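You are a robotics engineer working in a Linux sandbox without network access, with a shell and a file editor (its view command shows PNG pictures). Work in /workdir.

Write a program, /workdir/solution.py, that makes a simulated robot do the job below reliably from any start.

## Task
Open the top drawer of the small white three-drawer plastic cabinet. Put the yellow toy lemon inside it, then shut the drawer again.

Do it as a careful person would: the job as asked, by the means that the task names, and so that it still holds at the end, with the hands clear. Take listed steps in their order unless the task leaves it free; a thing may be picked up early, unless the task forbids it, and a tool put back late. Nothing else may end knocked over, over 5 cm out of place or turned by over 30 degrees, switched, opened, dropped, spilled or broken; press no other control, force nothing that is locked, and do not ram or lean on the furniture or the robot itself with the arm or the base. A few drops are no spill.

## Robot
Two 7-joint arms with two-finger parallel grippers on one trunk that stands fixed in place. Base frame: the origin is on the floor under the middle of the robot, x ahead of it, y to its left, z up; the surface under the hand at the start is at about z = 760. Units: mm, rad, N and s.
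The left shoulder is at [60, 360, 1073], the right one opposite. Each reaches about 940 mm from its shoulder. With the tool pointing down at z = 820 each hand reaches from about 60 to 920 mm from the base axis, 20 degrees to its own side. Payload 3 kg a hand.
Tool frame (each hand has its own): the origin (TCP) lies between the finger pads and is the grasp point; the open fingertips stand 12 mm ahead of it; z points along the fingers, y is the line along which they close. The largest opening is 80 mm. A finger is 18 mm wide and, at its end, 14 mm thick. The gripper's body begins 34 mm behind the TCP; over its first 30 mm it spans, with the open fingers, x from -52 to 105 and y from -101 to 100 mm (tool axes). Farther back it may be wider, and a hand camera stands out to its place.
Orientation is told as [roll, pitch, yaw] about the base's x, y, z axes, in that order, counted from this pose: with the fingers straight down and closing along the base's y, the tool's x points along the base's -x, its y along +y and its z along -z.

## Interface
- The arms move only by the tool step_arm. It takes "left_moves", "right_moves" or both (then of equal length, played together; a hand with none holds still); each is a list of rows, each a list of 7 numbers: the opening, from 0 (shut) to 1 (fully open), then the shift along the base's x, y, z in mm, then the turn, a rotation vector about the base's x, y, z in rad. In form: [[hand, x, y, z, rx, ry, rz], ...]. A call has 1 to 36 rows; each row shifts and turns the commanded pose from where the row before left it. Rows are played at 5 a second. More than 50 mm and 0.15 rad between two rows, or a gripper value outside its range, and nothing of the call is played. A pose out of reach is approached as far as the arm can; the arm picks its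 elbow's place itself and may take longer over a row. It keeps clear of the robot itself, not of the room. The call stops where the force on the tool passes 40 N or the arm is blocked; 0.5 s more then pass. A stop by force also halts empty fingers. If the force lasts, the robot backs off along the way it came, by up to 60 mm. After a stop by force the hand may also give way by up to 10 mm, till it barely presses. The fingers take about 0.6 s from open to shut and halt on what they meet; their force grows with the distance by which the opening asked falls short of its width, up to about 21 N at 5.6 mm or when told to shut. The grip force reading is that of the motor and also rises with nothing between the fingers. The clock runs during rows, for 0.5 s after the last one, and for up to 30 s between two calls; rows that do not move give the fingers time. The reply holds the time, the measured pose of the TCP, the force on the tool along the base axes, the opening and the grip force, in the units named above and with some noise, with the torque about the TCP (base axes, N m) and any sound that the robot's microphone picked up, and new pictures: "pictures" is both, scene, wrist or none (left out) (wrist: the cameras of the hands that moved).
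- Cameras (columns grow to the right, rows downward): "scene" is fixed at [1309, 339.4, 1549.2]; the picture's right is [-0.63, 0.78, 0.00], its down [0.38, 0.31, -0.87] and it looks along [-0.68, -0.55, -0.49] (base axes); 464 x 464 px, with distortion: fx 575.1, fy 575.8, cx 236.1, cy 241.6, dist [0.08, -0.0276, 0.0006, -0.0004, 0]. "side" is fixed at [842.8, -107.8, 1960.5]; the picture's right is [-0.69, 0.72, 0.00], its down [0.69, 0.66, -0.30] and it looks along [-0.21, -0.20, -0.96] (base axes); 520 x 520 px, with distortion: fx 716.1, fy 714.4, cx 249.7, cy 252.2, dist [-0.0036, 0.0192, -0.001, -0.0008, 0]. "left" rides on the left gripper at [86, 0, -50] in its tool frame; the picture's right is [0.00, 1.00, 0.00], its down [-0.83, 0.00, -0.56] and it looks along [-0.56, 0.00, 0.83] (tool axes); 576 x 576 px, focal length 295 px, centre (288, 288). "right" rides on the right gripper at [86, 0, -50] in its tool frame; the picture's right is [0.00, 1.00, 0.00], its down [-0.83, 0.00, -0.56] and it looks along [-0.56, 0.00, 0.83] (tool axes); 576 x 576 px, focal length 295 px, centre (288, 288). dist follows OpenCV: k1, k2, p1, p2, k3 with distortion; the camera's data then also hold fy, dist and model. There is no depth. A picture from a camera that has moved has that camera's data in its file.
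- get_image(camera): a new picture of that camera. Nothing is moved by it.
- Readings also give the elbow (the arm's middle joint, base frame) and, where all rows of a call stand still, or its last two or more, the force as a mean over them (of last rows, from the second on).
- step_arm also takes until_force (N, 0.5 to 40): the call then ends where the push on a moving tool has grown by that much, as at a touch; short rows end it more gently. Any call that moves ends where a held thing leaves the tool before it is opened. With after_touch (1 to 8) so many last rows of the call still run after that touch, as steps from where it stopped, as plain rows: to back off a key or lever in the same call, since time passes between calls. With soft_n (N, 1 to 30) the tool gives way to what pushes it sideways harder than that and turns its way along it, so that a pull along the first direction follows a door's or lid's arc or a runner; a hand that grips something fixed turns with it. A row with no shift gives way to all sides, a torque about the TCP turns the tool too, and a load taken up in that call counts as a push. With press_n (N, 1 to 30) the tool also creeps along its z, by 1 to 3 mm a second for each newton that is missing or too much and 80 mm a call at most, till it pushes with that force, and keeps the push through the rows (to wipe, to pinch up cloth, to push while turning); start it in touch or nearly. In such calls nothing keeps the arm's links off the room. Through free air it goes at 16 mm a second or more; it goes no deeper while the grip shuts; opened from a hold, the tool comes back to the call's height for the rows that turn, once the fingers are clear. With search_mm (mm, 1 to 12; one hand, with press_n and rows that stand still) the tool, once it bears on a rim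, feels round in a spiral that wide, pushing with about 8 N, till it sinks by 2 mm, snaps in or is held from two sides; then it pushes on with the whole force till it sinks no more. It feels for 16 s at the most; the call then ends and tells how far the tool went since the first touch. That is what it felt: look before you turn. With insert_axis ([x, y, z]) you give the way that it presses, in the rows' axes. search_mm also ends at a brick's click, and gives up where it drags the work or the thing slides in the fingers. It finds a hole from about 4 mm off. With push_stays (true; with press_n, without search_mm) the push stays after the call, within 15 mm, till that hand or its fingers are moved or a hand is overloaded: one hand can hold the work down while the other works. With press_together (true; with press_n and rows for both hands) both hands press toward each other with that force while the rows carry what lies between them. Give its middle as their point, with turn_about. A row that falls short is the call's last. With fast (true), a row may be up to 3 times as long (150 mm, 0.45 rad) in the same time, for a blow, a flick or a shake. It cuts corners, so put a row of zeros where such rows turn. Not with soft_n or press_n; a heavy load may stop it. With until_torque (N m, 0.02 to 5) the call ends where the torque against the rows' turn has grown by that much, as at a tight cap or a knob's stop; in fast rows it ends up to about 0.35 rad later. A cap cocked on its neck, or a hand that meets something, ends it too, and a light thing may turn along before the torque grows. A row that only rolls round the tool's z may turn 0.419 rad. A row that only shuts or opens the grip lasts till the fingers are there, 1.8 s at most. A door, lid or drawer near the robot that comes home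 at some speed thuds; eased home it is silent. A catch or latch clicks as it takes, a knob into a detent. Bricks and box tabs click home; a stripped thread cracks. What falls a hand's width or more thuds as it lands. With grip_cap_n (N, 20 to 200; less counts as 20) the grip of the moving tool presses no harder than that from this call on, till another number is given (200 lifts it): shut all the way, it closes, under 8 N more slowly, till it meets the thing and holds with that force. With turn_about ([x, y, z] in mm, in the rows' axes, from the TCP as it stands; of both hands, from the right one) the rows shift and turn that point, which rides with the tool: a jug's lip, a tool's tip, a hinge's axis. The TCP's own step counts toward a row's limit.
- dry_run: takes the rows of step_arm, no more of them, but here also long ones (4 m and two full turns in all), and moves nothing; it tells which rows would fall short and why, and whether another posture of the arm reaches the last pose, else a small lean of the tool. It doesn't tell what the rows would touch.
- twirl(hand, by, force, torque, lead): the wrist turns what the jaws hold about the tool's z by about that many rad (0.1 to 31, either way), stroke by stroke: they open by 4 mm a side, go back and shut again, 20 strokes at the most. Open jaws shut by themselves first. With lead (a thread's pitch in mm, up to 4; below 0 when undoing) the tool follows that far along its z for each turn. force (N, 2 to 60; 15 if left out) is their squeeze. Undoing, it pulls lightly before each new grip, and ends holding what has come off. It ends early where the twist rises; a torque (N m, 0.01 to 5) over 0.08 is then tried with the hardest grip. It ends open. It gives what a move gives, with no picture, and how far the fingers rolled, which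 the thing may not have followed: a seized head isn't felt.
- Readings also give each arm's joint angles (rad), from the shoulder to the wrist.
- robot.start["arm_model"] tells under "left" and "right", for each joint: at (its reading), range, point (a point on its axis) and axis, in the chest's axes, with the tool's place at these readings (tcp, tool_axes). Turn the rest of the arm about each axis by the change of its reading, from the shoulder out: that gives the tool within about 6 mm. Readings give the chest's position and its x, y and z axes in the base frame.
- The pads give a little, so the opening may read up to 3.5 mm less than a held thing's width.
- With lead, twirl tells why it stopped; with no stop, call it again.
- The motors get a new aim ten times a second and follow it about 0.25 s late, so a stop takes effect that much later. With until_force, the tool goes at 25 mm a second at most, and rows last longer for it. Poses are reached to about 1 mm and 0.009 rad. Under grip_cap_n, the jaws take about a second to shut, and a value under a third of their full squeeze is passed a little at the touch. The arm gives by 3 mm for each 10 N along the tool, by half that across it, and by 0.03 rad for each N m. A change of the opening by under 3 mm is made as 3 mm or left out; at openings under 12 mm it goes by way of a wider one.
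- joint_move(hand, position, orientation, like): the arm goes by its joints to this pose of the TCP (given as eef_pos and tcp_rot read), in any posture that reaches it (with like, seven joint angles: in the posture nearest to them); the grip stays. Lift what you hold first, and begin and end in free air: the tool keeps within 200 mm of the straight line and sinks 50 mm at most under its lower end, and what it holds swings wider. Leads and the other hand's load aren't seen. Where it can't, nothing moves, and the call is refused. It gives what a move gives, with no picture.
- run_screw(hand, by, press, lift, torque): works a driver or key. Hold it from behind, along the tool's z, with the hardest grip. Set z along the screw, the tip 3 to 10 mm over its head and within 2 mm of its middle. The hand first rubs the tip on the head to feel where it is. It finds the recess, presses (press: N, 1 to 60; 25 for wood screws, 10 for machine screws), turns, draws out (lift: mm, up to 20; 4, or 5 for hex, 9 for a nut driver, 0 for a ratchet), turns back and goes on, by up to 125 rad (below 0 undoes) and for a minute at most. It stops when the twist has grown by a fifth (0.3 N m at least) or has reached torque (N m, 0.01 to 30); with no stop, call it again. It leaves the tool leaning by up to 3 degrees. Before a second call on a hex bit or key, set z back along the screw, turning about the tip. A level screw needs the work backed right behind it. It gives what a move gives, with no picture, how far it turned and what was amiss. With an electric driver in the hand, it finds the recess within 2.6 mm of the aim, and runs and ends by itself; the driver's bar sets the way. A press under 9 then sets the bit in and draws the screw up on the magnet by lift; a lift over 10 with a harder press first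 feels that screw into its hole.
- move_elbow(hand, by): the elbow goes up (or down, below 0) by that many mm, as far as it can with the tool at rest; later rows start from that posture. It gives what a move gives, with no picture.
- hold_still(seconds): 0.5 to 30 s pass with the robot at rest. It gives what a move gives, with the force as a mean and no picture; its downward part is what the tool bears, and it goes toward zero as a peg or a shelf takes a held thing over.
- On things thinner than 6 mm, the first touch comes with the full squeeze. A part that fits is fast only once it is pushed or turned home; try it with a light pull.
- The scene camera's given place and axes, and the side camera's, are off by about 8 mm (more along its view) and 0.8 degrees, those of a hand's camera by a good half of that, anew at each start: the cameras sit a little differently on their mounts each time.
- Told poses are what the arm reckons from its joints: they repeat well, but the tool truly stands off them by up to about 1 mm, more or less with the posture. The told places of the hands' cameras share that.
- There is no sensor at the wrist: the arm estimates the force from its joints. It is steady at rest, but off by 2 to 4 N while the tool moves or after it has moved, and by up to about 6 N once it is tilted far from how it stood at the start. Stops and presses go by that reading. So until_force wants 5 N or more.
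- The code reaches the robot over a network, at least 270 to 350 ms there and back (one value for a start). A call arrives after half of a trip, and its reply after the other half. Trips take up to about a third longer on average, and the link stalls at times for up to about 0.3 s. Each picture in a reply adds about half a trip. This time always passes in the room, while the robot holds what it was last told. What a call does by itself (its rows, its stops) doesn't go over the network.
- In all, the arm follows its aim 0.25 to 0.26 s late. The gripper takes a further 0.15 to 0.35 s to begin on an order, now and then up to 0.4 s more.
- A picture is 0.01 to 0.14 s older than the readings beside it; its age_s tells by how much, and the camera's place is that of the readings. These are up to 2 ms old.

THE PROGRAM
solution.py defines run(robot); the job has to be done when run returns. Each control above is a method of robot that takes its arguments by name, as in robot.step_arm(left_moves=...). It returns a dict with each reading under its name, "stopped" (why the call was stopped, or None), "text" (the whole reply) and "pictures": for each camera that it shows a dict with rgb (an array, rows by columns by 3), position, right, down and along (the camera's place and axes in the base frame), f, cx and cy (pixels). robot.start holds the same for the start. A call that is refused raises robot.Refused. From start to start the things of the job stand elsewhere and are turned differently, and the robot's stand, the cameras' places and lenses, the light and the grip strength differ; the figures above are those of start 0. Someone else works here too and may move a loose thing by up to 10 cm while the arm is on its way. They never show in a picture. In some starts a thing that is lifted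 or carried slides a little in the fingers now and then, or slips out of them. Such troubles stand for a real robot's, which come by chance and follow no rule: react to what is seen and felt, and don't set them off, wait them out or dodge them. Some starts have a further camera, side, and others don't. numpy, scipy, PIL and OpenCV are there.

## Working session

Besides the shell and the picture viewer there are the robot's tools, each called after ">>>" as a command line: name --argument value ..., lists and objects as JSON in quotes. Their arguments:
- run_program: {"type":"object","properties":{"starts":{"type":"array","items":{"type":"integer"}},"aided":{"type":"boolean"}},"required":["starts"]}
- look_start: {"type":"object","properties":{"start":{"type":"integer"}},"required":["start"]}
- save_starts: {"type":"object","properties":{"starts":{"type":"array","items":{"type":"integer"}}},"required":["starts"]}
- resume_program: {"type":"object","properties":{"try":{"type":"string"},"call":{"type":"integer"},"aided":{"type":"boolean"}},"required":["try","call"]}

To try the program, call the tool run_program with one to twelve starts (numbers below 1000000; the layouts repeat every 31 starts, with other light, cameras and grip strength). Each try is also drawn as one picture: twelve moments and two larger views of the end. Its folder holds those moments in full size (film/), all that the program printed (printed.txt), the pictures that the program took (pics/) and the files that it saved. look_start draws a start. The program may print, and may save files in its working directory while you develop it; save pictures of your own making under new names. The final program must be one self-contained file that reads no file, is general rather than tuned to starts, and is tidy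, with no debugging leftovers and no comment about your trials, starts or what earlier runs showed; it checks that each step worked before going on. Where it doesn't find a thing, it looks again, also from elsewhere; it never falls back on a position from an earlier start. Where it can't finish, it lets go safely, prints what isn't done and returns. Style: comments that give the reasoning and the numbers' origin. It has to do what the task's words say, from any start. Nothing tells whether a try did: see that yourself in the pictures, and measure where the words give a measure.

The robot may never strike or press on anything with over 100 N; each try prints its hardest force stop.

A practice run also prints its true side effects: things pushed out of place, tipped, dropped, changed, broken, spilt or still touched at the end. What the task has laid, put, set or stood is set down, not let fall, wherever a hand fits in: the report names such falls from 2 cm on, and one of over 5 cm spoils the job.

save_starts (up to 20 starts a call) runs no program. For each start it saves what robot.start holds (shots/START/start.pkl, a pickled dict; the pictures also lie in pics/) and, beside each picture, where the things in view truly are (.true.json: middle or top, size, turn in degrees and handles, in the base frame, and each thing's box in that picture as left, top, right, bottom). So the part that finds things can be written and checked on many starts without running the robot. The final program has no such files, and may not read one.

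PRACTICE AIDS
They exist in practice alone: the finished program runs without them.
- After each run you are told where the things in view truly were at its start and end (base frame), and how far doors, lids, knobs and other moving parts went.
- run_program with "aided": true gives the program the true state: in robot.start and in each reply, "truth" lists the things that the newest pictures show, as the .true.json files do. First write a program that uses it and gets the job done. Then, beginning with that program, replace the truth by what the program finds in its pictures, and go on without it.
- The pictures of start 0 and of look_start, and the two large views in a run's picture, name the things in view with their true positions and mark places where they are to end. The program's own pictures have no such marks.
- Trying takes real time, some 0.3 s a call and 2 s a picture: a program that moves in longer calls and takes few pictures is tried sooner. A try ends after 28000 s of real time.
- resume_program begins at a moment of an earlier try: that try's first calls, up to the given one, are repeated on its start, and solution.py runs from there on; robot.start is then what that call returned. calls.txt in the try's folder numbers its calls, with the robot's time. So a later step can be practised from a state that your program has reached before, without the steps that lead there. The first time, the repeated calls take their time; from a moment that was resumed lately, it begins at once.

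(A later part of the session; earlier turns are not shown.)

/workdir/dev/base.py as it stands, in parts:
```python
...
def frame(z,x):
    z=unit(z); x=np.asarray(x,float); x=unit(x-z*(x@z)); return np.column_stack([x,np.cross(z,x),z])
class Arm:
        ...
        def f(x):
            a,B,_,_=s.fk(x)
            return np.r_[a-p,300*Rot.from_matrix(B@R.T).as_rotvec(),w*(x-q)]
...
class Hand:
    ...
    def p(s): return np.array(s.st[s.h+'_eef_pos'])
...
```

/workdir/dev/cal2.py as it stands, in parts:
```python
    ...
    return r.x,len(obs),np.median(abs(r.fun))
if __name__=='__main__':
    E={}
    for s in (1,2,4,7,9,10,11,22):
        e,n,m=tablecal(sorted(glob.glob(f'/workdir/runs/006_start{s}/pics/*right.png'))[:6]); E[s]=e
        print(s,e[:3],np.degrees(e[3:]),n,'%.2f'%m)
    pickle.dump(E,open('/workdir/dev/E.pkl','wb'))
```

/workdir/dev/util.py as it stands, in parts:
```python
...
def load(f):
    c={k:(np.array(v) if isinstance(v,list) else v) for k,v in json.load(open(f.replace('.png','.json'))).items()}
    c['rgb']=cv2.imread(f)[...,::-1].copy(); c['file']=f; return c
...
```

View /workdir/v/a.png

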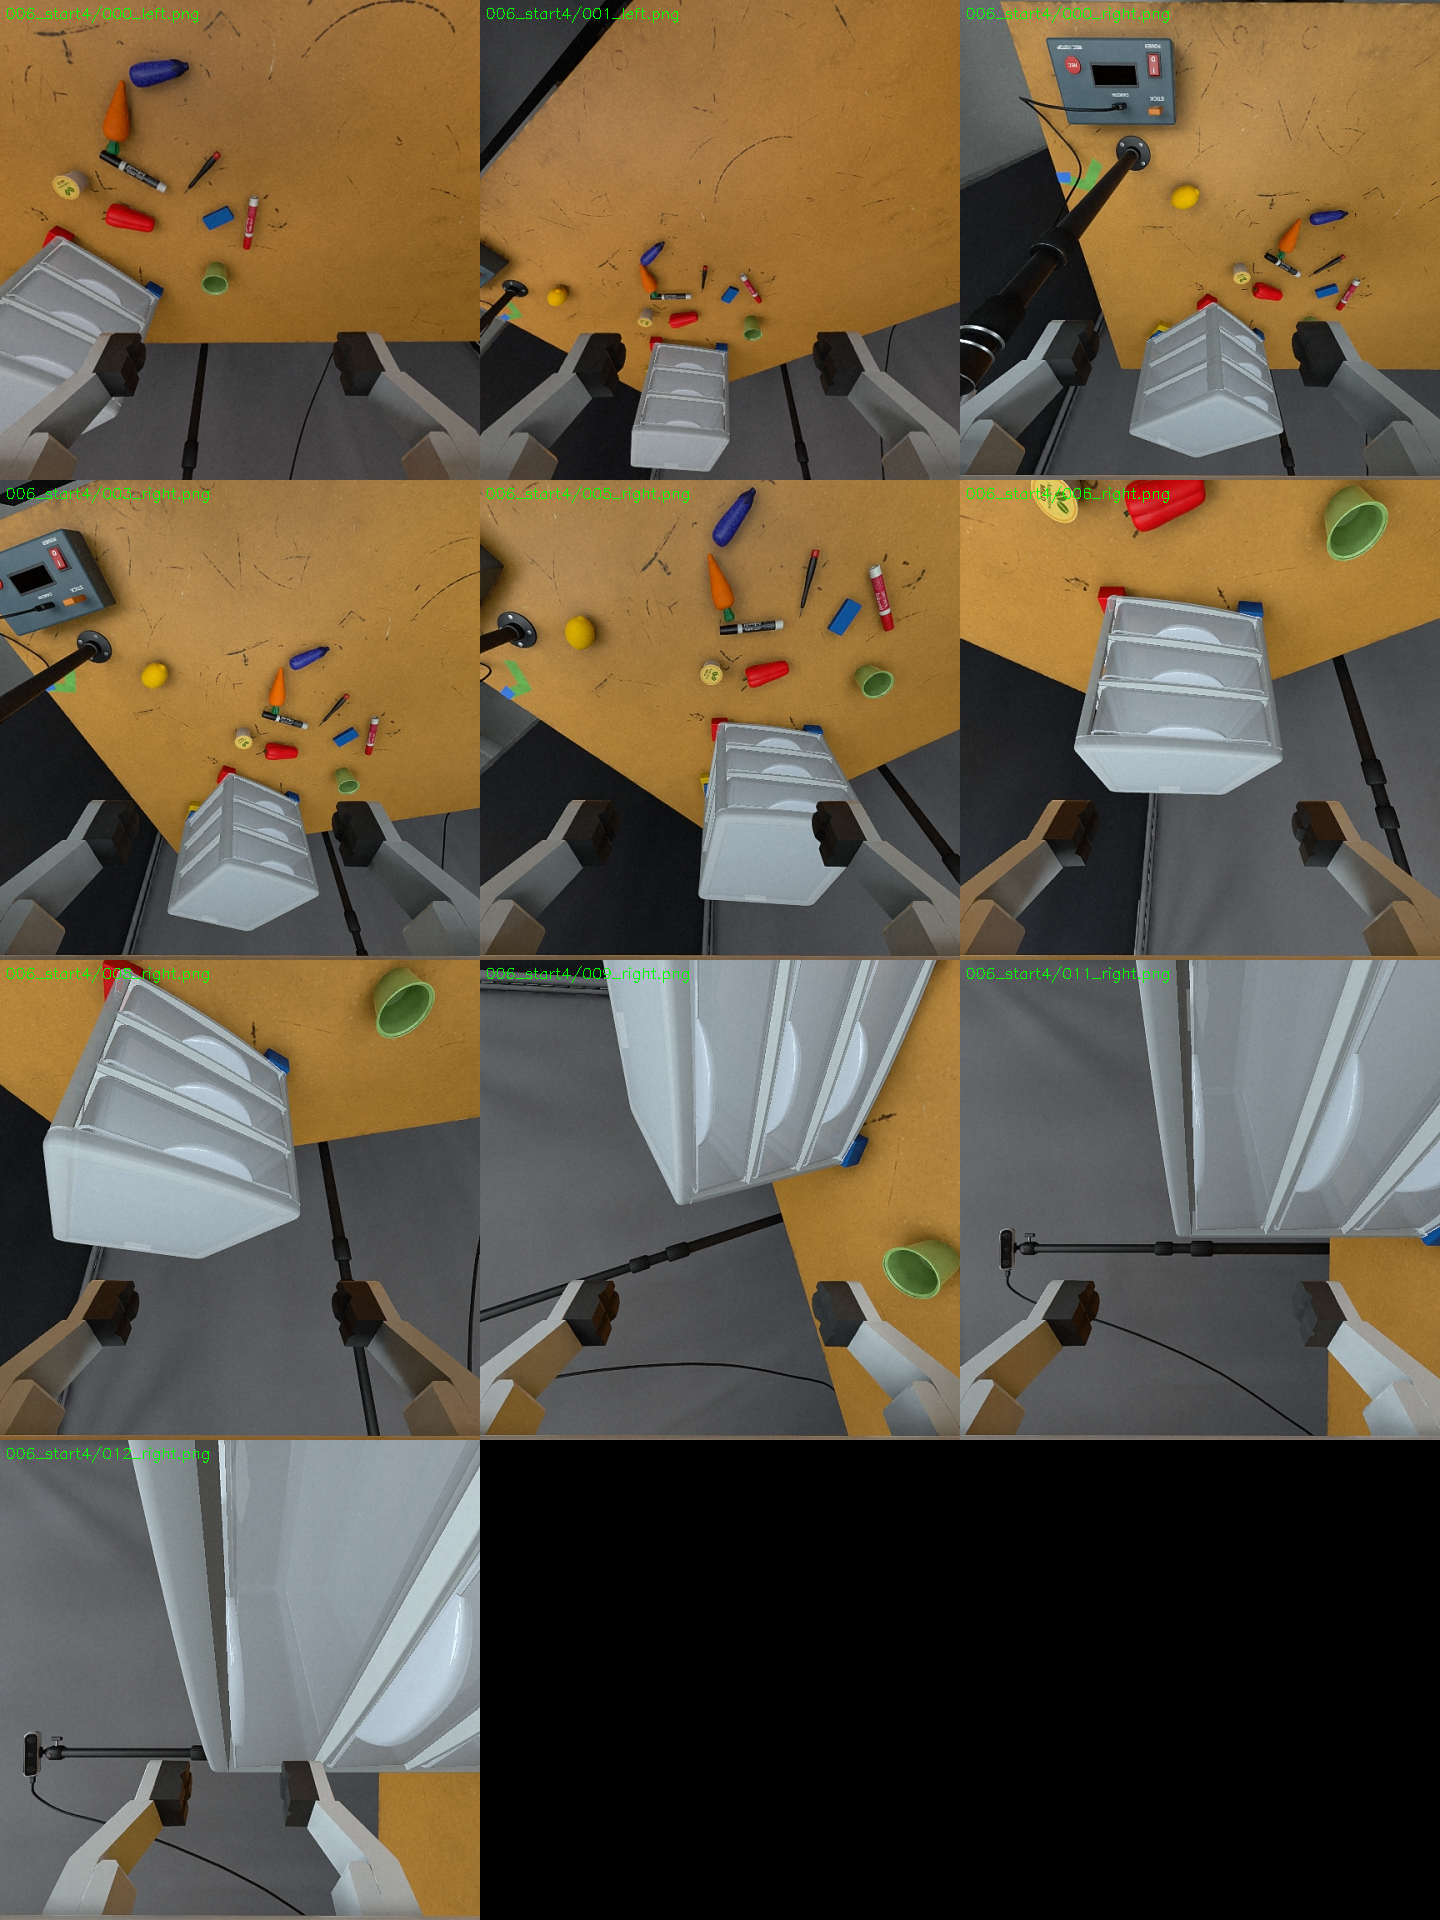

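View /workdir/v/b.png

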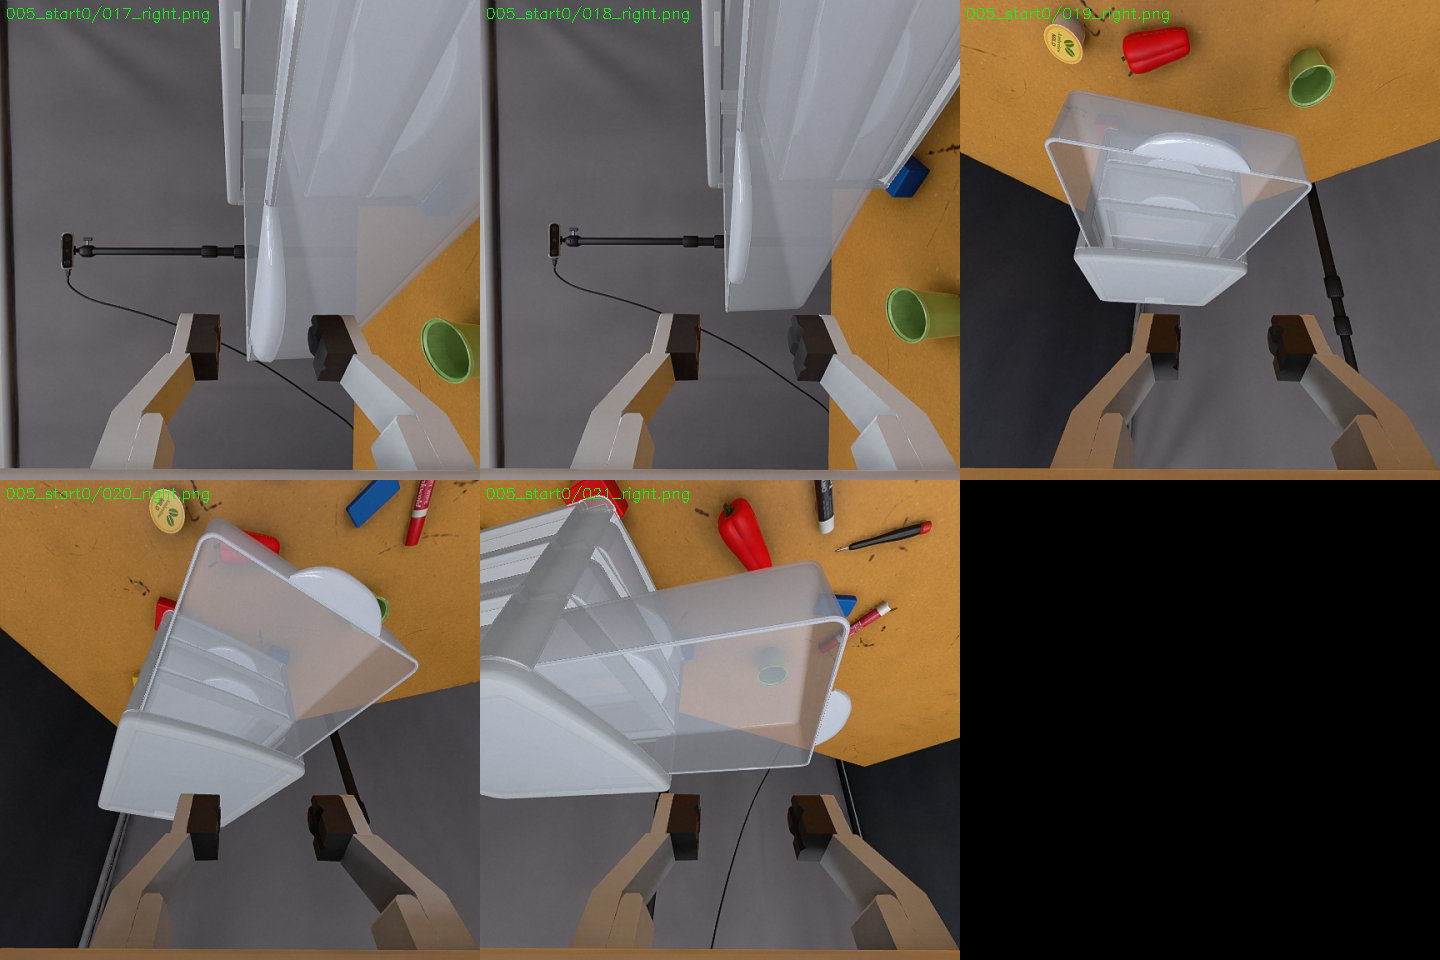

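```bash
cd /workdir && python3 - <<'E'
import pickle,numpy as np
for s in (0,1,5,18,33):
    d=pickle.load(open(f'shots/{s}/start.pkl','rb'))
    print(s,{k:(sorted(set(v)-{'rgb','position','right','down','along','cx','cy'}),round(v['f'],1),v['rgb'].shape) for k,v in d['pictures'].items()},d['right_eef_pos'],d['left_eef_pos'])
P=np.array([pickle.load(open(f'shots/{s}/start.pkl','rb'))['right_eef_pos']+pickle.load(open(f'shots/{s}/start.pkl','rb'))['left_eef_pos'] for s in range(40)]);print(P.min(0),P.max(0))
print(d['arm_model']['right']['range'], list(d))
print(pickle.load(open('dev/K.pkl','rb')))
E
cut -c1-230 runs/005_start0/printed.txt | tail -22
```

```text
0 {'scene': (['age_s', 'dist', 'f', 'fy', 'model'], 575.1, (464, 464, 3)), 'right': (['age_s', 'f'], 294.6, (576, 576, 3)), 'left': (['age_s', 'f'], 294.6, (576, 576, 3)), 'side': (['age_s', 'dist', 'f', 'fy', 'model'], 716.1, (520, 520, 3))} [378.9, -365.3, 1158.9] [539.2, 67.3, 1203.8]
1 {'scene': (['age_s', 'dist', 'f', 'fy', 'model'], 424.6, (464, 464, 3)), 'right': (['age_s', 'f'], 294.6, (576, 576, 3)), 'left': (['age_s', 'f'], 294.6, (576, 576, 3)), 'side': (['age_s', 'dist', 'f', 'fy', 'model'], 576.6, (520, 520, 3))} [525.8, -371.2, 1160.6] [661.2, 83.6, 1203.7]
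5 {'scene': (['age_s', 'dist', 'f', 'fy', 'model'], 628.3, (464, 464, 3)), 'right': (['age_s', 'f'], 294.6, (576, 576, 3)), 'left': (['age_s', 'f'], 294.6, (576, 576, 3)), 'side': (['age_s', 'dist', 'f', 'fy', 'model'], 562.1, (520, 520, 3))} [553.7, -393.7, 1220.6] [661.6, 141.7, 1163.9]
18 {'scene': (['age_s', 'dist', 'f', 'fy', 'model'], 391.5, (464, 464, 3)), 'right': (['age_s', 'f'], 294.6, (576, 576, 3)), 'left': (['age_s', 'f'], 294.6, (576, 576, 3)), 'side': (['age_s', 'dist', 'f', 'fy', 'model'], 556.4, (520, 520, 3))} [421.8, -321.2, 1252.5] [593.7, 133.1, 1164.2]
33 {'scene': (['age_s', 'dist', 'f', 'fy', 'model'], 632.4, (464, 464, 3)), 'right': (['age_s', 'f'], 294.6, (576, 576, 3)), 'left': (['age_s', 'f'], 294.6, (576, 576, 3)), 'side': (['age_s', 'dist', 'f', 'fy', 'model'], 705.7, (520, 520, 3))} [570.3, -360.9, 1228.5] [622.3, 199.2, 1205.7]
[ 361.1 -441.1 1157.2  472.8   11.4 1163.9] [ 570.3 -266.9 1256.8  668.7  199.2 1263.6]
[[-2.86234, 2.86234], [-1.72788, 1.72788], [-2.86234, 2.86234], [0.10472, 3.03687], [-2.86234, 2.86234], [-0.57596, 3.12414], [-3.64774, 2.07694]] ['stopped', 'text', 'time_s', 'left_eef_pos', 'left_tcp_rot', 'left_contact_force', 'left_ft_torque', 'left_opening', 'left_grasp_force', 'left_joint angles', 'left_elbow', 'right_eef_pos', 'right_tcp_rot', 'right_contact_force', 'right_ft_torque', 'right_opening', 'right_grasp_force', 'right_joint angles', 'right_elbow', 'chest position', 'chest axes', 'pictures', 'arm_model']
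{'hw': np.float64(136.4788517603825), 'back': np.float64(163.52253454883243), 'side': np.float64(153.38776208981292), 'front': np.float64(160.17198563188168), 'rc': 14, 'rl': np.float64(7.895164795012864), 'hwp': np.float64(135.2516808077575), 'pf': np.float64(150.80088866630783), 'pb': np.float64(164.7002286025242), 'rp': np.float64(14.308256969890351), 'railz': np.float64(-93.66986010177365), 'railu': np.float64(157.34489100043098), 'railb': np.float64(6.320374534939972), 'pitch': np.float64(80.70450126989883), 'hz': np.float64(-21.81096555394206), 'hu': np.float64(180.09394638861488), 'hc': np.float64(50.3388198893446), 'h0': 151, 'railback': 149, 'lidz': -14}
140.6476855434487 1.52267897837309
right t 31.4 p [ 811.4 -117.4 1023.3] rot [-1.569, 0.001, 0.993] F [-0.6, 1.0, -0.7] o 6.6 21.1 q [ 0.76  0.74 -0.35  1.52 -1.72  1.05  0.76] el [274.9, -193.1, 1252.9] stop None err 1.0
    top plastic drawer [928.0, -246.0, 976.0] 194.8 None None
    toy lemon [572.0, -366.0, 785.0] None -22.0 0
189.11408350093708 2.404874549867204
right t 34.1 p [ 811.5 -117.2 1023.1] rot [-1.566, 0.0, 1.0] F [0.9, 1.4, -2.1] o 35.6 0.0 q [ 0.76  0.74 -0.35  1.53 -1.73  1.04  0.77] el [275.0, -193.9, 1254.0] stop None 
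    top plastic drawer [928.0, -246.0, 976.0] 194.6 None None
    toy lemon [572.0, -366.0, 785.0] None -22.0 0
right t 35.6 p [ 784.8  -87.1 1023. ] rot [-1.566, 0.0, 0.991] F [0.7, -0.2, -0.9] o 35.6 0.0 q [ 0.81  0.72 -0.32  1.57 -1.69  1.11  0.76] el [262.0, -183.8, 1260.1] stop None err 0.3
    top plastic drawer [928.0, -246.0, 976.0] 194.6 None None
    toy lemon [572.0, -366.0, 785.0] None -22.0 0
right t 39.9 p [ 784.7  -86.3 1173.2] rot [-0.005, -0.52, -0.613] F [1.8, -1.4, -0.6] o 35.6 0.2 q [ 0.47  0.61 -0.01  1.05 -0.47  1.26  1.17] el [281.0, -249.0, 1285.9] stop None err 0.8
    top plastic drawer [928.0, -246.0, 976.0] 194.6 None None
    toy lemon [572.0, -366.0, 785.0] None -22.0 0
right t 42.5 p [ 800.1 -200.4 1200.3] rot [0.003, -0.265, -0.349] F [0.2, -0.8, 0.9] o 35.6 0.1 q [ 0.2   0.59  0.08  0.96 -0.2   1.37  0.63] el [297.1, -305.0, 1291.0] stop None err 0.5
    top plastic drawer [928.0, -246.0, 976.0] 194.6 None None
    toy lemon [572.0, -366.0, 785.0] None -22.0 0
    small plastic cabinet [1061.0, -393.0, 918.0] None -138.0 0
right t 45.4 p [ 780.8 -259.5 1130.1] rot [-0.002, -0.438, 0.524] F [-0.3, -1.1, -0.2] o 35.6 0.0 q [-0.13  0.33  0.28  1.62  0.11  0.8  -0.47] el [238.8, -361.0, 1345.9] stop None err 0.9
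    top plastic drawer [928.0, -246.0, 976.0] 194.6 None None
    toy lemon [572.0, -366.0, 785.0] None -22.0 0
    small plastic cabinet [1061.0, -393.0, 918.0] None -138.0 0
```

```bash
mkdir -p /workdir/src && cd /workdir/src && cat > p1_head.py <<'E'
"""Open the top drawer of the plastic cabinet, set the toy lemon into it, shut the drawer.

The cabinet stands loose and slides under about 3 N, which is less than the arm can feel. So
nothing is found by touch: the hand camera measures, the arm moves by position, and every step
is checked by a new look. Only the shapes of things are taken as known, never their places.
The work lies on the right arm's side; the left arm only moves out of the way and helps to look.

Units are mm and rad, in the base frame unless a comment says otherwise.
"""
import itertools

import cv2
import numpy as np
from scipy import ndimage
from scipy.optimize import least_squares
from scipy.spatial.distance import cdist
from scipy.spatial.transform import Rotation

DEG = np.pi / 180
UP = np.array([0.0, 0.0, 1.0])

# From the robot's description.
TABLE_Z = 760.0
SHOULDER = np.array([60.0, -360.0, 1073.0])     # the right one
FULL_OPENING = 80.0
TOOL_DOWN = np.diag([-1.0, 1.0, -1.0])          # the tool's axes at roll = pitch = yaw = 0
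CAMERA_AT = np.array([86.0, 0.0, -50.0])        # hand camera, in the tool frame
CAMERA_TILT = 34 * DEG                          # of its view, from the tool's z toward the fingers
MAX_ROWS = 36

# The cabinet's own frame: origin in the middle of the lid's top, u out of the front, v = z x u.
# Its sizes were measured on calibrated pictures of it; the drawer travels 210 mm.
LID_HEIGHT = 290.0                              # over the table, with the blocks it stands on
HALF_DEPTH, HALF_WIDTH, BODY_HEIGHT = 162.0, 136.0, 260.0
DRAWER_FRONT, DRAWER_HALF_WIDTH, DRAWER_WALL = 151.0, 113.0, 4.0
RIM_Z, FLOOR_Z = -23.0, -87.0                   # of the top drawer
HANDLE_U, HANDLE_Z = 180.0, -27.0               # tip and mid-plane of its flat, 8 mm thick handle
PULL = 198.0                                    # nearly all the travel: the end stop would drag the cabinet

# The lemon is 70 x 51 mm; without its two small nubs it is an ellipsoid of these half-axes.
LEMON_LONG, LEMON_RADIUS = 32.5, 25.5


class Setback(Exception):
    """A step did not work out; the text says what was seen or felt."""


# ---------------------------------------------------------------------------------- geometry

def turn(vector):
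    return Rotation.from_rotvec(vector).as_matrix()


def turn_between(before, after):
    return Rotation.from_matrix(after @ before.T).as_rotvec()


def heading(angle):
    return np.array([np.cos(angle), np.sin(angle), 0.0])


def bearing(vector):
    return np.arctan2(vector[1], vector[0])


def grid(*ranges):
    return np.array(list(itertools.product(*ranges)), float)


def span(low, high, step):
    return np.linspace(low, high, int(np.ceil((high - low) / step)) + 1)


def make_pose(position, yaw, lean=0.0, toward=0.0):
    """A pose is six numbers: the TCP, the fingers' lean from straight down as a level vector,
    and the yaw. Blending these linearly never winds the wrist the wrong way round, because the
    yaw is kept within half a turn of 1 rad, the middle of what the last joint allows."""
    yaw = (yaw - 1 + np.pi) % (2 * np.pi) - np.pi + 1
    return np.r_[position, lean * heading(toward)[:2], yaw]


def tool_axes(pose):
    return turn([pose[4], -pose[3], 0.0]) @ turn(UP * pose[5]) @ TOOL_DOWN


def pose_from_axes(position, axes):
    lean, toward = np.arccos(np.clip(-axes[2, 2], -1, 1)), bearing(axes[:, 2])
    upright = turn(lean * heading(toward + np.pi / 2)) @ axes
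    return make_pose(position, bearing(-upright[:, 0]), lean, toward)


def shifted(pose, shift):
    return np.r_[pose[:3] + shift, pose[3:]]


def raised(pose, height):
    return shifted(pose, UP * max(0.0, height - pose[2]))


def viewpoint(target, azimuth, slant, distance):
    """The pose from which the hand camera looks at the target along that azimuth and that slant
    from the vertical. The target is put 12 degrees off the picture's middle, away from the fingers."""
    pose = make_pose(np.zeros(3), azimuth, slant + 12 * DEG - CAMERA_TILT, azimuth)
    camera = target - distance * (np.sin(slant) * heading(azimuth) - np.cos(slant) * UP)
    return shifted(pose, camera - tool_axes(pose) @ CAMERA_AT)


def spread(start, way, step, eased=False):
    """Poses along straight lines through the waypoints, at most `step` mm and 0.12 rad apart
    (a row may turn 0.15). Eased, each line starts and ends at rest."""
    poses = []
    for begin, end in zip([start] + way, way):
        change = end - begin
        count = max(np.linalg.norm(change[:3]) / step,
                    (np.linalg.norm(change[3:5]) + abs(change[5])) / 0.12, 1.0)
        shares = np.linspace(0, 1, int(np.ceil(count * (np.pi / 2 if eased else 1))) + 1)[1:]
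        if eased:
            shares = (1 - np.cos(np.pi * shares)) / 2
        poses.extend(begin + share * change for share in shares)
    return poses


E
cat > p2_view.py <<'E'
# ---------------------------------------------------------------------------------- pictures

class View:
    """One picture with its camera. `opening` is given for hand cameras, to mask the fingers."""

    def __init__(self, picture, opening=None):
        self.focal = np.array([picture["f"], picture.get("fy", picture["f"])], float)
        self.centre = np.array([picture["cx"], picture["cy"]], float) - 0.5   # pixel middles count whole
        rgb = np.ascontiguousarray(picture["rgb"], np.uint8)
        if "dist" in picture:
            lens = np.diag([*self.focal, 1.0])
            lens[:2, 2] = self.centre
            rgb = cv2.undistort(rgb, lens, np.array(picture["dist"], float))
        self.colour = cv2.GaussianBlur(rgb.astype(np.float32), (0, 0), 0.7)
        self.told_position = np.array(picture["position"], float)
        self.told_axes = Rotation.from_matrix(
            np.column_stack([picture[name] for name in ("right", "down", "along")])).as_matrix()
        self.remount(np.zeros(6))
        self.usable = np.ones(rgb.shape[:2], np.uint8)
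        if opening is not None:
            self.mask_fingers(opening / 2)
        self.table = self.table_colour()

    def remount(self, error):
        """Correct the told camera by a shift and a turn in its own axes."""
        self.position = self.told_position + self.told_axes @ error[:3]
        self.axes = self.told_axes @ turn(error[3:])

    def mask_fingers(self, half_opening):
        """The fingers' outline is grown by 9 to 12 mm, which covers the camera's mounting error."""
        sin, cos = np.sin(CAMERA_TILT), np.cos(CAMERA_TILT)
        to_camera = np.array([[0, 1, 0], [-cos, 0, -sin], [-sin, 0, cos]])
        for side in (1, -1):
            corners = np.array([(x, side * (half_opening + y), z) for x in (-18, 18)
                                for y, z in ((-12, 20), (24, 20), (-12, -30), (45, -30))])
            local = (corners - CAMERA_AT) @ to_camera.T
            pixels = self.centre + self.focal * local[:, :2] / local[:, 2:]
            cv2.fillConvexPoly(self.usable, cv2.convexHull(pixels.astype(np.int32)), 0)
        self.usable[int(self.centre[1] + 0.85 * self.focal[1]):] = 0    # the gripper's body

    def project(self, points):
        """Pixels of points; those behind the camera land outside the picture."""
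        local = (points - self.position) @ self.axes
        pixels = self.centre + self.focal * local[..., :2] / np.maximum(local[..., 2:], 1.0)
        return np.where(local[..., 2:] > 20, pixels, -1000.0)

    def rays(self, pixels):
        local = np.column_stack([(pixels - self.centre) / self.focal, np.ones(len(pixels))])
        return local @ self.axes.T / np.linalg.norm(local, axis=1, keepdims=True)

    @staticmethod
    def read(image, pixels, order=0):
        return ndimage.map_coordinates(image, [pixels[..., 1], pixels[..., 0]], order=order, cval=0)

    def shows(self, points, mask=None):
        """Whether the points are in the usable picture and, if one is given, in that mask."""
        image = self.usable if mask is None else self.usable * mask
        return self.read(image, self.project(points)) > 0

    def table_colour(self):
        """Light and colour cast differ between pictures, so all colours are judged against the
        wooden table top in the same picture: the median of the coloured pixels where it must be."""
        points = grid(span(300, 1000, 25), span(-600, 400, 25), [TABLE_Z])
        columns, rows = self.project(points[self.shows(points)]).round().astype(int).T
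        colours = self.colour[rows, columns]
        colours = colours[colours[:, 2] < 0.75 * colours[:, 0]]
        return np.median(colours, axis=0) if len(colours) >= 10 else None

    def mask(self, kind):
        """Pixels that are 'white', 'dark', 'yellow' or 'table'; none if no table is in view."""
        if self.table is None:
            return np.zeros(self.usable.shape, np.uint8)
        red, green, blue = np.moveaxis(self.colour + 1, 2, 0)
        brightest = self.colour.max(axis=2) / self.table[0]
        table_green, table_blue = self.table[1:] / self.table[0]
        if kind == "white":         # the grey floor is about half as bright as the table's red
            found = (brightest > 0.62) & (blue > 0.75 * red) & (blue > 0.75 * green)
        elif kind == "dark":
            found = brightest < 0.35
        elif kind == "yellow":      # (G - B) / R is 0.25 to 0.3 higher on the lemon than on wood
            found = (((green - blue) / red > table_green - table_blue + 0.14)
                     & (green < 1.05 * red) & (brightest > 0.3))
        else:                       # by colour ratios, so that shadows count as table
            found = ((abs(green / red - table_green) < 0.1) & (abs(blue / red - table_blue) < 0.16)
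                     & (brightest > 0.3))
        return found.astype(np.uint8)


E
cat > p3_cab.py <<'E'
# ---------------------------------------------------------------------------------- the cabinet

OUTLINE, RAIL, LOWER_HANDLE, TOP_HANDLE = range(4)


def cabinet_edges():
    """Points on the edges at which the white plastic ends against something darker, in the
    cabinet's frame. A rounded edge is given by its axis and radius, so that its outline can be
    worked out for any camera. Returns points, tangents, radii, outward hints and kinds."""
    parts = []

    def add(u, v, z, radius, outward, kind):
        points = np.column_stack(np.broadcast_arrays(u, v, z)).astype(float)
        tangents = np.gradient(points, axis=0)
        tangents /= np.linalg.norm(tangents, axis=1, keepdims=True)
        count = len(points)
        parts.append((points, tangents, np.full(count, radius),
                      np.broadcast_to(outward, (count, 3)), np.full(count, kind)))

    across = np.linspace(-108, 108, 19)
    bow = 6.5 * (across / 115) ** 2                 # the front bulges by 6.5 mm
    add(152.3 - bow, across, -7.9, 7.9, [1, 0, 1], OUTLINE)                 # lid: front, back
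    add(-155.6, across, -7.9, 7.9, [-1, 0, 1], OUTLINE)
    for side in (1, -1):
        add(np.linspace(-135, 130, 19), side * 128.6, -7.9, 7.9, [0, side, 1], OUTLINE)
        for u in (136.5, -150.4):                                           # corner posts
            add(u, side * 121.0, np.linspace(-22, -240, 19), 14.3, [np.sign(u), side, 0], OUTLINE)
    arc = np.linspace(-0.7, 0.7, 15)
    for level in range(3):
        drop = 80.7 * level                                                 # the drawers' pitch
        if level < 2:
            add(157.3 - bow, across, -93.7 - drop, 0.0, [1, 0, -1], RAIL)
        add(122.0 + 55.1 * np.cos(arc), 55.1 * np.sin(arc), -21.8 - drop, 3.0,
            np.column_stack([np.cos(arc), np.sin(arc), -np.ones(15)]),
            LOWER_HANDLE if level else TOP_HANDLE)
    return [np.concatenate(column) for column in zip(*parts)]


class Cabinet:
    """Where the cabinet stands and how far its top drawer is out.

    `state` is x, y, z, yaw and the drawer's slide, then the six mounting errors of the right
    hand's camera. These reach 9 mm and 1 degree, more than the handle forgives, and come out of
    the same fit because the hand turns a good deal between the pictures."""

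    POINTS, TANGENTS, RADII, OUTWARD, KINDS = cabinet_edges()
    CORE = grid((-152, 146), (-121, 121), (-255, -7))   # a box just inside the outline
    EVERYTHING = [0, 1, 2, 3, 5, 6, 7, 8, 9, 10]        # parts of the state that a fit may change
    STAND, STAND_AND_SLIDE = [0, 1, 3], [0, 1, 3, 4]

    def __init__(self, state):
        self.state = np.array(state, float)

    yaw = property(lambda self: self.state[3])
    slide = property(lambda self: self.state[4])
    mount = property(lambda self: self.state[5:])
    out = property(lambda self: heading(self.yaw))

    def to_base(self, points):
        return np.asarray(points, float) @ turn(UP * self.yaw).T + self.state[:3]

    def to_local(self, points):
        return (points - self.state[:3]) @ turn(UP * self.yaw)

    @staticmethod
    def find_stand(views):
        """Rough x, y and yaw, or None. A spot belongs to the footprint if the upright column over
        it looks white from foot to lid in all views; the cabinet's rectangle is matched to that."""
        cell = 10.0
        xs, ys = span(300, 1500, cell), span(-900, 600, cell)
        columns = grid(xs, ys, TABLE_Z + span(45, LID_HEIGHT - 10, 30)).reshape(len(xs), len(ys), -1, 3)
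        white, seen = 1.0, 0
        for view in views:
            mask = cv2.morphologyEx(view.mask("white"), cv2.MORPH_CLOSE, np.ones((7, 7), np.uint8))
            visible = view.shows(columns)
            white = np.minimum(white, (view.shows(columns, mask) | ~visible).mean(axis=2))
            seen = seen + visible.mean(axis=2)
        footprint = ((white > 0.85) & (seen > 1)).astype(np.float32)
        offsets = grid(*[span(-250, 250, cell)] * 2, [0])
        best = (0.5, None)      # at least half of the rectangle must be filled
        for yaw in np.arange(0, np.pi, 3 * DEG):
            beyond = (abs(offsets @ turn(UP * yaw))[:, :2] - [HALF_DEPTH, HALF_WIDTH]).max(axis=1)
            kernel = (1.0 * (beyond < 0) - 1.0 * ((beyond >= 0) & (beyond < 40))) / np.sum(beyond < 0)
            score = cv2.filter2D(footprint, -1, kernel.reshape(51, 51), borderType=cv2.BORDER_CONSTANT)
            i, j = np.unravel_index(score.argmax(), score.shape)
            if score[i, j] > best[0]:
                best = (score[i, j], np.array([xs[i], ys[j], yaw]))
        stand = best[1]
        if stand is not None and heading(stand[2])[:2] @ (SHOULDER[:2] - stand[:2]) < 0:
            stand[2] += np.pi   # the drawers are in the narrow face that is turned to the robot
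        return stand

    def outline(self, view):
        """The edge points as this camera sees them, with their tangents and outward normals."""
        axes = turn(UP * self.yaw)
        points = self.to_base(self.POINTS + np.outer(self.KINDS == TOP_HANDLE, [self.slide, 0, 0]))
        tangents = self.TANGENTS @ axes.T
        normals = np.cross(tangents, points - view.position)
        normals /= np.linalg.norm(normals, axis=1, keepdims=True)
        normals *= np.sign(np.sum(normals * (self.OUTWARD @ axes.T), axis=1, keepdims=True))
        return points + normals * self.RADII[:, None], tangents, normals

    def match(self, view, reach):
        """Look for each edge within `reach` pixels across it. Returns which are expected in this
        view, the pixels where they are predicted, the directions searched, how far along these
        they lie, and their contrast (0 where none was found)."""
        points, tangents, normals = self.outline(view)
        pixels = view.project(points)
        along = view.project(points + tangents) - pixels
        along /= np.linalg.norm(along, axis=1, keepdims=True) + 1e-9
        across = along[:, ::-1] * [-1, 1]
        across *= np.sign(np.sum(across * (view.project(points + normals) - pixels), axis=1))[:, None]

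        # Outline edges count only on the silhouette; those of the front only from before and above.
        hull = cv2.convexHull(view.project(self.to_base(self.CORE)).astype(np.float32))
        on_silhouette = [cv2.pointPolygonTest(hull, (float(x), float(y)), False) < 0 for x, y in pixels]
        sight = view.position - points
        from_above = (sight[:, 2] > 0.15 * np.linalg.norm(sight, axis=1)) & (sight @ self.out > 0)
        expected = np.where(self.KINDS == OUTLINE, on_silhouette, from_above)
        for side in (1, -1):
            expected &= view.read(view.usable, pixels + side * (reach + 2) * across) > 0

        # The blue channel has the most contrast between white plastic and wood.
        steps = np.arange(-reach - 1, reach + 1.1, 0.5)
        line = pixels[:, None] + across[:, None] * steps[:, None]
        profile = sum(view.read(view.colour[..., 2], line + k * along[:, None], 1) for k in (-1.5, 0, 1.5)) / 3
        fall, steps = profile[:, :-2] - profile[:, 2:], steps[1:-1]
        each, last = np.arange(len(points)), len(steps) - 2
        peak = np.clip(np.argmax(fall * np.exp(-0.5 * (steps / reach) ** 2), axis=1), 1, last)
        for _ in range(2):      # the weighting favours near edges but must not shift them
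            here = fall[each, peak]
            peak = np.clip(peak + (fall[each, peak + 1] > here) - (fall[each, peak - 1] > here), 1, last)
        before, top, after = (fall[each, peak + k] for k in (-1, 0, 1))
        found = expected & (top > 3) & (top >= before) & (top >= after)     # 3 is above the grain
        offsets = steps[peak] + 0.25 * (before - after) / np.minimum(before - 2 * top + after, -1e-6)
        return expected, pixels, across, np.where(found, offsets, 0.0), top * found

    def fit(self, views, free, reaches, kinds=(OUTLINE, RAIL, LOWER_HANDLE, TOP_HANDLE)):
        """Move the free parts of the state till the edges lie on the pictures, searching ever nearer."""
        def apply(values):
            self.state[free] = values
            for view in views:
                view.remount(self.mount)

        def misfit(values, targets):
            apply(values)
            errors = [np.sum((view.project(self.outline(view)[0]) - pixels) * across, axis=1)[used]
                      for view, (used, pixels, across) in zip(views, targets)]
            # The mount is expected within 5 mm and 0.008 rad, as the robot's description says.
            return np.concatenate(errors + [self.mount[:3] / 5, self.mount[3:] / 0.008])

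        scales = np.array([1, 1, 1, 0.005, 1, 1, 1, 1, 0.003, 0.003, 0.003])[free]
        apply(self.state[free])
        for reach in reaches:
            targets = []
            for view in views:
                _, pixels, across, offsets, contrast = self.match(view, reach)
                targets.append(((contrast > 0) & np.isin(self.KINDS, kinds),
                                pixels + across * offsets[:, None], across))
            apply(least_squares(misfit, self.state[free], args=(targets,), loss="cauchy",
                                f_scale=reach / 5, x_scale=scales, max_nfev=25).x)

    def agreement(self, views, kind):
        """The share of the expected edge points of one kind that the pictures show within 1.5 pixels."""
        hits = total = 0
        for view in views:
            expected, _, _, offsets, contrast = self.match(view, 3)
            hits += np.sum((self.KINDS == kind) & (contrast > 0) & (abs(offsets) < 1.5))
            total += np.sum((self.KINDS == kind) & expected)
        return hits / max(total, 10)

    def find_slide(self, views):
        """Try the top handle along the whole travel and keep the place where its edge shows best.
        Contrast is capped, so that a whole faint arc counts for more than a strong edge crossing it."""
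        def evidence(slide):
            self.state[4] = slide
            return sum(np.minimum(self.match(view, 2)[4], 10)[self.KINDS == TOP_HANDLE].sum() for view in views)

        self.state[4] = max(span(0, 210, 2), key=evidence)

    def drawer_points(self, step, heights):
        """Points along the inner and outer faces of the top drawer's walls, where it stands out."""
        points = []
        for inset in (0, DRAWER_WALL):
            front, side = DRAWER_FRONT + self.slide - inset, DRAWER_HALF_WIDTH - inset
            points += [grid([front], span(-side, side, step), heights),
                       grid(span(min(DRAWER_FRONT, front), front, step), (-side, side), heights)]
        return self.to_base(np.vstack(points))

    def obstacle(self):
        """Points on the surface of the cabinet, the top drawer and its handle."""
        us, vs = span(-HALF_DEPTH, HALF_DEPTH, 18), span(-HALF_WIDTH, HALF_WIDTH, 18)
        zs = span(-BODY_HEIGHT, 0, 18)
        front = DRAWER_FRONT + self.slide
        local = [grid(us, vs, [0]), grid(us, vs[[0, -1]], zs), grid([HALF_DEPTH], vs, zs),
                 grid(span(min(DRAWER_FRONT, front), front, 18), span(-110, 110, 18), [FLOOR_Z - 3]),
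                 grid([front + 12, HANDLE_U + self.slide], span(-30, 30, 10), [RIM_Z])]
        return np.vstack([self.to_base(np.vstack(local)), self.drawer_points(15, span(FLOOR_Z, RIM_Z, 16))])


E
cat > ../dev/tv1.py <<'E'
import sys,json,glob,pickle,time; sys.path.insert(0,'/workdir/dev')
import numpy as np,cv2
np.set_printoptions(precision=2,suppress=True,linewidth=200)
exec(''.join(open(f).read() for f in sorted(glob.glob('/workdir/src/p[1-3]*.py'))))
def load(f):
    c={k:(np.array(v) if isinstance(v,list) else v) for k,v in json.load(open(f.replace('.png','.json'))).items()}
    c['rgb']=cv2.imread(f)[...,::-1].copy(); return c
DY={1:100,2:100,4:100,7:50,9:50,10:50,11:50,22:0}
if __name__=='__main__':
  for s,dy in DY.items():
    fs=sorted(glob.glob(f'/workdir/runs/006_start{s}/pics/*right.png'))
    V=[View(load(f),80 if i<7 else 36) for i,f in enumerate(fs)]
    t=time.time(); st=Cabinet.find_stand(V[:3]); t1=time.time()-t
    T=np.r_[1054,-386+dy,1050,132*DEG]
    print(s,st[:2]-T[:2],'%.1f'%(st[2]/DEG),'%.1fs'%t1)
    c=Cabinet(np.r_[st[:2],TABLE_Z+LID_HEIGHT,st[2],np.zeros(7)])
    def rep(tag,V): print('   ',tag,c.state[:3]-T[:3],'%.2f'%(c.yaw/DEG),'%.1f'%c.slide,c.mount[:3],c.mount[3:]/DEG,np.array([c.agreement(V,k) for k in range(4)]),'%.1fs'%(time.time()-t))
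    c.fit(V[:3],c.STAND,(16,10,6),[OUTLINE]); c.fit(V[:3],c.EVERYTHING,(6,4,3)); rep('survey',V[:3])
    c.fit(V[:5],c.EVERYTHING,(14,10,6),[OUTLINE]);c.fit(V[:5],c.EVERYTHING,(6,4,3)); rep('B',V[3:5])
    c.fit(V[:5]+V[6:7],c.EVERYTHING,(10,6,4,3)); rep('D',V[6:7])
    c.fit(V[:5]+V[6:],c.EVERYTHING,(6,4,3)); rep('E',V[7:])
    c.find_slide(V[3:5]); a=c.slide; c.fit(V[3:5],c.STAND_AND_SLIDE,(4,3,3)); rep('slide %.0f'%a,V[3:5])
E
cd /workdir && python3 dev/tv1.py
```

```text
1 [-4. 16.] 132.0 0.3s
    survey [-2.41  2.26  4.67] 132.63 0.0 [-3.97 -1.41 -0.81] [ 0.3  -0.24 -0.32] [0.87 1.   1.   1.  ] 0.5s
    B [-0.06  0.46  0.24] 131.85 0.0 [-1.85 -3.24  4.5 ] [ 0.22 -0.34  0.08] [0.97 1.   0.8  0.93] 0.8s
    D [ 0.11 -0.4   1.98] 131.90 0.0 [-2.94 -1.49  4.01] [ 0.22 -0.29  0.08] [0.87 1.   0.71 0.  ] 1.0s
    E [ 0.02 -0.5   2.01] 131.86 0.0 [-2.62 -1.42  3.95] [ 0.22 -0.35  0.06] [1.   0.93 0.54 0.  ] 1.2s
    slide 0 [-0.07 -0.5   2.01] 131.81 -0.3 [-2.62 -1.42  3.95] [ 0.22 -0.35  0.06] [0.97 1.   0.78 0.97] 1.4s
2 [116. -54.] 231.0 0.2s
    survey [ 75.29 -94.86 -29.95] 226.51 0.0 [ -0.86 -72.98  -0.06] [-2.23 -1.04  2.6 ] [0.33 0.71 0.59 0.67] 0.5s
    B [  38.41  -94.78 -147.35] 220.74 0.0 [ -36.25 -128.04   47.95] [-0.01 -0.38  2.03] [0.54 0.   0.   0.  ] 1.1s
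    D [  43.47  -92.28 -166.11] 221.80 0.0 [ -27.97 -145.35   56.1 ] [-0.05 -0.7   1.43] [0.48 0.   0.   0.  ] 1.6s
    E [  45.26  -92.64 -167.69] 221.42 0.0 [ -26.22 -146.97   58.34] [-0.15 -0.78  1.51] [0. 0. 0. 0.] 2.0s
    slide 0 [  44.17  -92.52 -167.69] 220.94 0.0 [ -26.22 -146.97   58.34] [-0.15 -0.78  1.51] [0.58 0.   0.   0.  ] 2.3s
4 [-14.  46.] 225.0 0.2s
    survey [45.14 12.64 -8.74] 222.68 0.0 [28.8  -0.85 -0.42] [ 0.62  0.15 -0.05] [0.72 0.74 0.08 0.09] 0.5s
    B [ -27.21  -63.55 -333.99] 220.90 0.0 [ -64.36 -279.14  104.3 ] [ 1.92  0.07 -0.15] [0.57 0.   0.   0.  ] 1.3s
    D [ -21.23  -70.55 -213.82] 223.52 0.0 [ -71.8  -167.4    57.68] [ 2.13  0.41 -0.33] [0. 0. 0. 0.] 1.9s
    E [ -21.29  -70.47 -216.33] 223.66 0.0 [ -70.55 -169.1    58.93] [ 2.13  0.29 -0.42] [0. 0. 0. 0.] 2.3s
    slide 0 [ -22.87  -70.21 -216.33] 223.01 0.0 [ -70.55 -169.1    58.93] [ 2.13  0.29 -0.42] [0.47 0.   0.   0.  ] 2.6s
7 [-14.  56.] 225.0 0.2s
    survey [25.99 35.49  0.7 ] 222.35 0.0 [20.03  0.27  0.16] [0.51 0.16 0.16] [0.42 0.91 0.09 0.  ] 0.5s
    B [51.16 20.08 -8.98] 221.75 0.0 [28.02 -3.01  8.21] [ 0.52  0.02 -0.14] [0.51 0.   0.   0.  ] 0.8s
    D [53.89 21.12  2.09] 221.87 0.0 [27.85  8.65  5.23] [ 0.58  0.26 -0.06] [0.29 0.   0.   0.  ] 1.1s
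    E [53.41 20.59  1.54] 221.87 0.0 [27.13  8.38  5.18] [ 0.62  0.27 -0.05] [0. 0. 0. 0.] 1.3s
    slide 0 [52.61 20.92  1.54] 221.61 0.0 [27.13  8.38  5.18] [ 0.62  0.27 -0.05] [0.53 0.   0.   0.  ] 1.6s
9 [-24.  56.] 225.0 0.2s
    survey [ 18.78   0.96 -27.1 ] 222.66 0.0 [  0.29 -39.53  -0.07] [-0.1   0.53 -0.08] [0.68 0.77 0.   0.  ] 0.5s
    B [-17.21 -32.27 -45.28] 222.80 0.0 [-46.41 -55.44 -19.49] [1.35 0.95 0.54] [0.42 0.   0.   0.  ] 1.0s
    D [-18.65 -31.02 -43.  ] 222.89 0.0 [-44.1  -51.6  -22.44] [1.57 0.77 0.36] [0.1 0.  0.  0. ] 1.4s
    E [-18.31 -30.61 -41.87] 222.87 0.0 [-43.19 -50.36 -22.83] [1.58 0.72 0.35] [0.12 0.   0.   0.  ] 1.8s
    slide 0 [-17.42 -30.95 -41.87] 223.27 0.0 [-43.19 -50.36 -22.83] [1.58 0.72 0.35] [0.46 0.   0.   0.  ] 2.1s
10 [-14.   6.] 138.0 0.2s
    survey [-2.34  4.66 -3.67] 132.52 0.0 [ 1.87 -7.87 -0.69] [-0.31  0.01 -0.27] [0.97 1.   1.   1.  ] 0.4s
    B [-0.76  1.7   0.05] 131.89 0.0 [-1.76 -3.58 -2.64] [-0.29  0.18 -0.16] [0.97 1.   0.82 0.93] 0.8s
    D [-0.74  0.32  1.26] 131.90 0.0 [-3.56 -2.18 -2.9 ] [-0.28  0.26 -0.13] [0.73 1.   0.53 0.  ] 1.0s
    E [-0.74  0.53  1.17] 131.98 0.0 [-3.63 -2.25 -3.03] [-0.28  0.28 -0.13] [0.89 0.4  0.54 0.  ] 1.3s
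    slide 0 [-0.9   0.49  1.17] 131.88 -0.8 [-3.63 -2.25 -3.03] [-0.28  0.28 -0.13] [0.96 1.   0.85 0.97] 1.6s
11 [-14.  16.] 135.0 0.2s
    survey [  29.14 -135.45   56.5 ] 118.10 0.0 [69.72 90.64  0.06] [-0.44 -8.4  11.77] [0.73 0.89 0.48 0.41] 0.5s
    B [ -33.22 -104.17  -28.45] 122.76 0.0 [ -0.68  65.91 -57.62] [ 8.1  -3.95  9.21] [0.19 0.28 0.25 0.03] 1.3s
    D [ -30.64 -104.12  -21.27] 122.38 0.0 [  3.45  73.6  -60.46] [ 8.16 -4.04  9.66] [0.13 0.13 0.04 0.  ] 1.9s
    E [ -30.09 -107.45  -20.48] 122.25 0.0 [  2.67  76.   -60.07] [ 8.15 -4.15  9.68] [0.1  0.19 0.05 0.  ] 2.4s
    slide 148 [ -30.37 -106.98  -20.48] 122.07 148.0 [  2.67  76.   -60.07] [ 8.15 -4.15  9.68] [0.19 0.32 0.23 0.57] 2.7s
22 [-14.  16.] 135.0 0.2s
    survey [ 1.22 -2.41 -7.36] 131.56 0.0 [ 0.27 -1.47 -0.91] [0.34 0.06 0.38] [0.86 1.   1.   1.  ] 0.4s
    B [-0.76  0.19 -1.57] 131.98 0.0 [-2.94 -1.36 -7.11] [0.28 0.31 0.11] [0.96 1.   0.78 0.87] 0.7s
    D [-0.14  0.64  0.6 ] 131.97 0.0 [-2.22  0.54 -7.65] [0.26 0.3  0.09] [0.92 1.   0.85 0.  ] 1.0s
    E [-0.17  0.61  0.56] 131.92 0.0 [-1.98  0.43 -7.54] [0.25 0.27 0.09] [1.   1.   0.62 0.  ] 1.1s
    slide 0 [-0.19  0.73  0.56] 131.96 -0.4 [-1.98  0.43 -7.54] [0.25 0.27 0.09] [0.96 1.   0.8  0.9 ] 1.4s
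```

```bash
cd /workdir && cat > dev/tv2.py <<'E'
from tv1 import *
rows=[]
for s in (2,4,7,11):
    fs=sorted(glob.glob(f'/workdir/runs/006_start{s}/pics/*right.png'))
    V=[View(load(f),80) for f in fs[:3]]
    r=[]
    for v in V:
        im=v.colour[...,::-1].astype(np.uint8).copy(); m=v.mask('white')>0
        im[m]=im[m]*[1,1,.3]; im[v.usable==0]//=2
        r.append(cv2.resize(im,(450,450)))
    cell=10.;xs, ys = span(300, 1500, cell), span(-900, 600, cell)
    columns = grid(xs, ys, TABLE_Z + span(45, LID_HEIGHT - 10, 30)).reshape(len(xs), len(ys), -1, 3)
    white, seen = 1.0, 0
    for view in V:
        mask = cv2.morphologyEx(view.mask("white"), cv2.MORPH_CLOSE, np.ones((7, 7), np.uint8))
        visible = view.shows(columns)
        white = np.minimum(white, (view.shows(columns, mask) | ~visible).mean(axis=2))
        seen = seen + visible.mean(axis=2)
    r.append(cv2.resize(np.dstack([white*255,(white>.85)*255*(seen>1),(seen>1)*100]).astype(np.uint8),(450,450)))
    rows.append(np.hstack(r))
cv2.imwrite('/workdir/v/a.png',np.vstack(rows))
E
cd dev && python3 tv2.py
```

```text
(no output)
```

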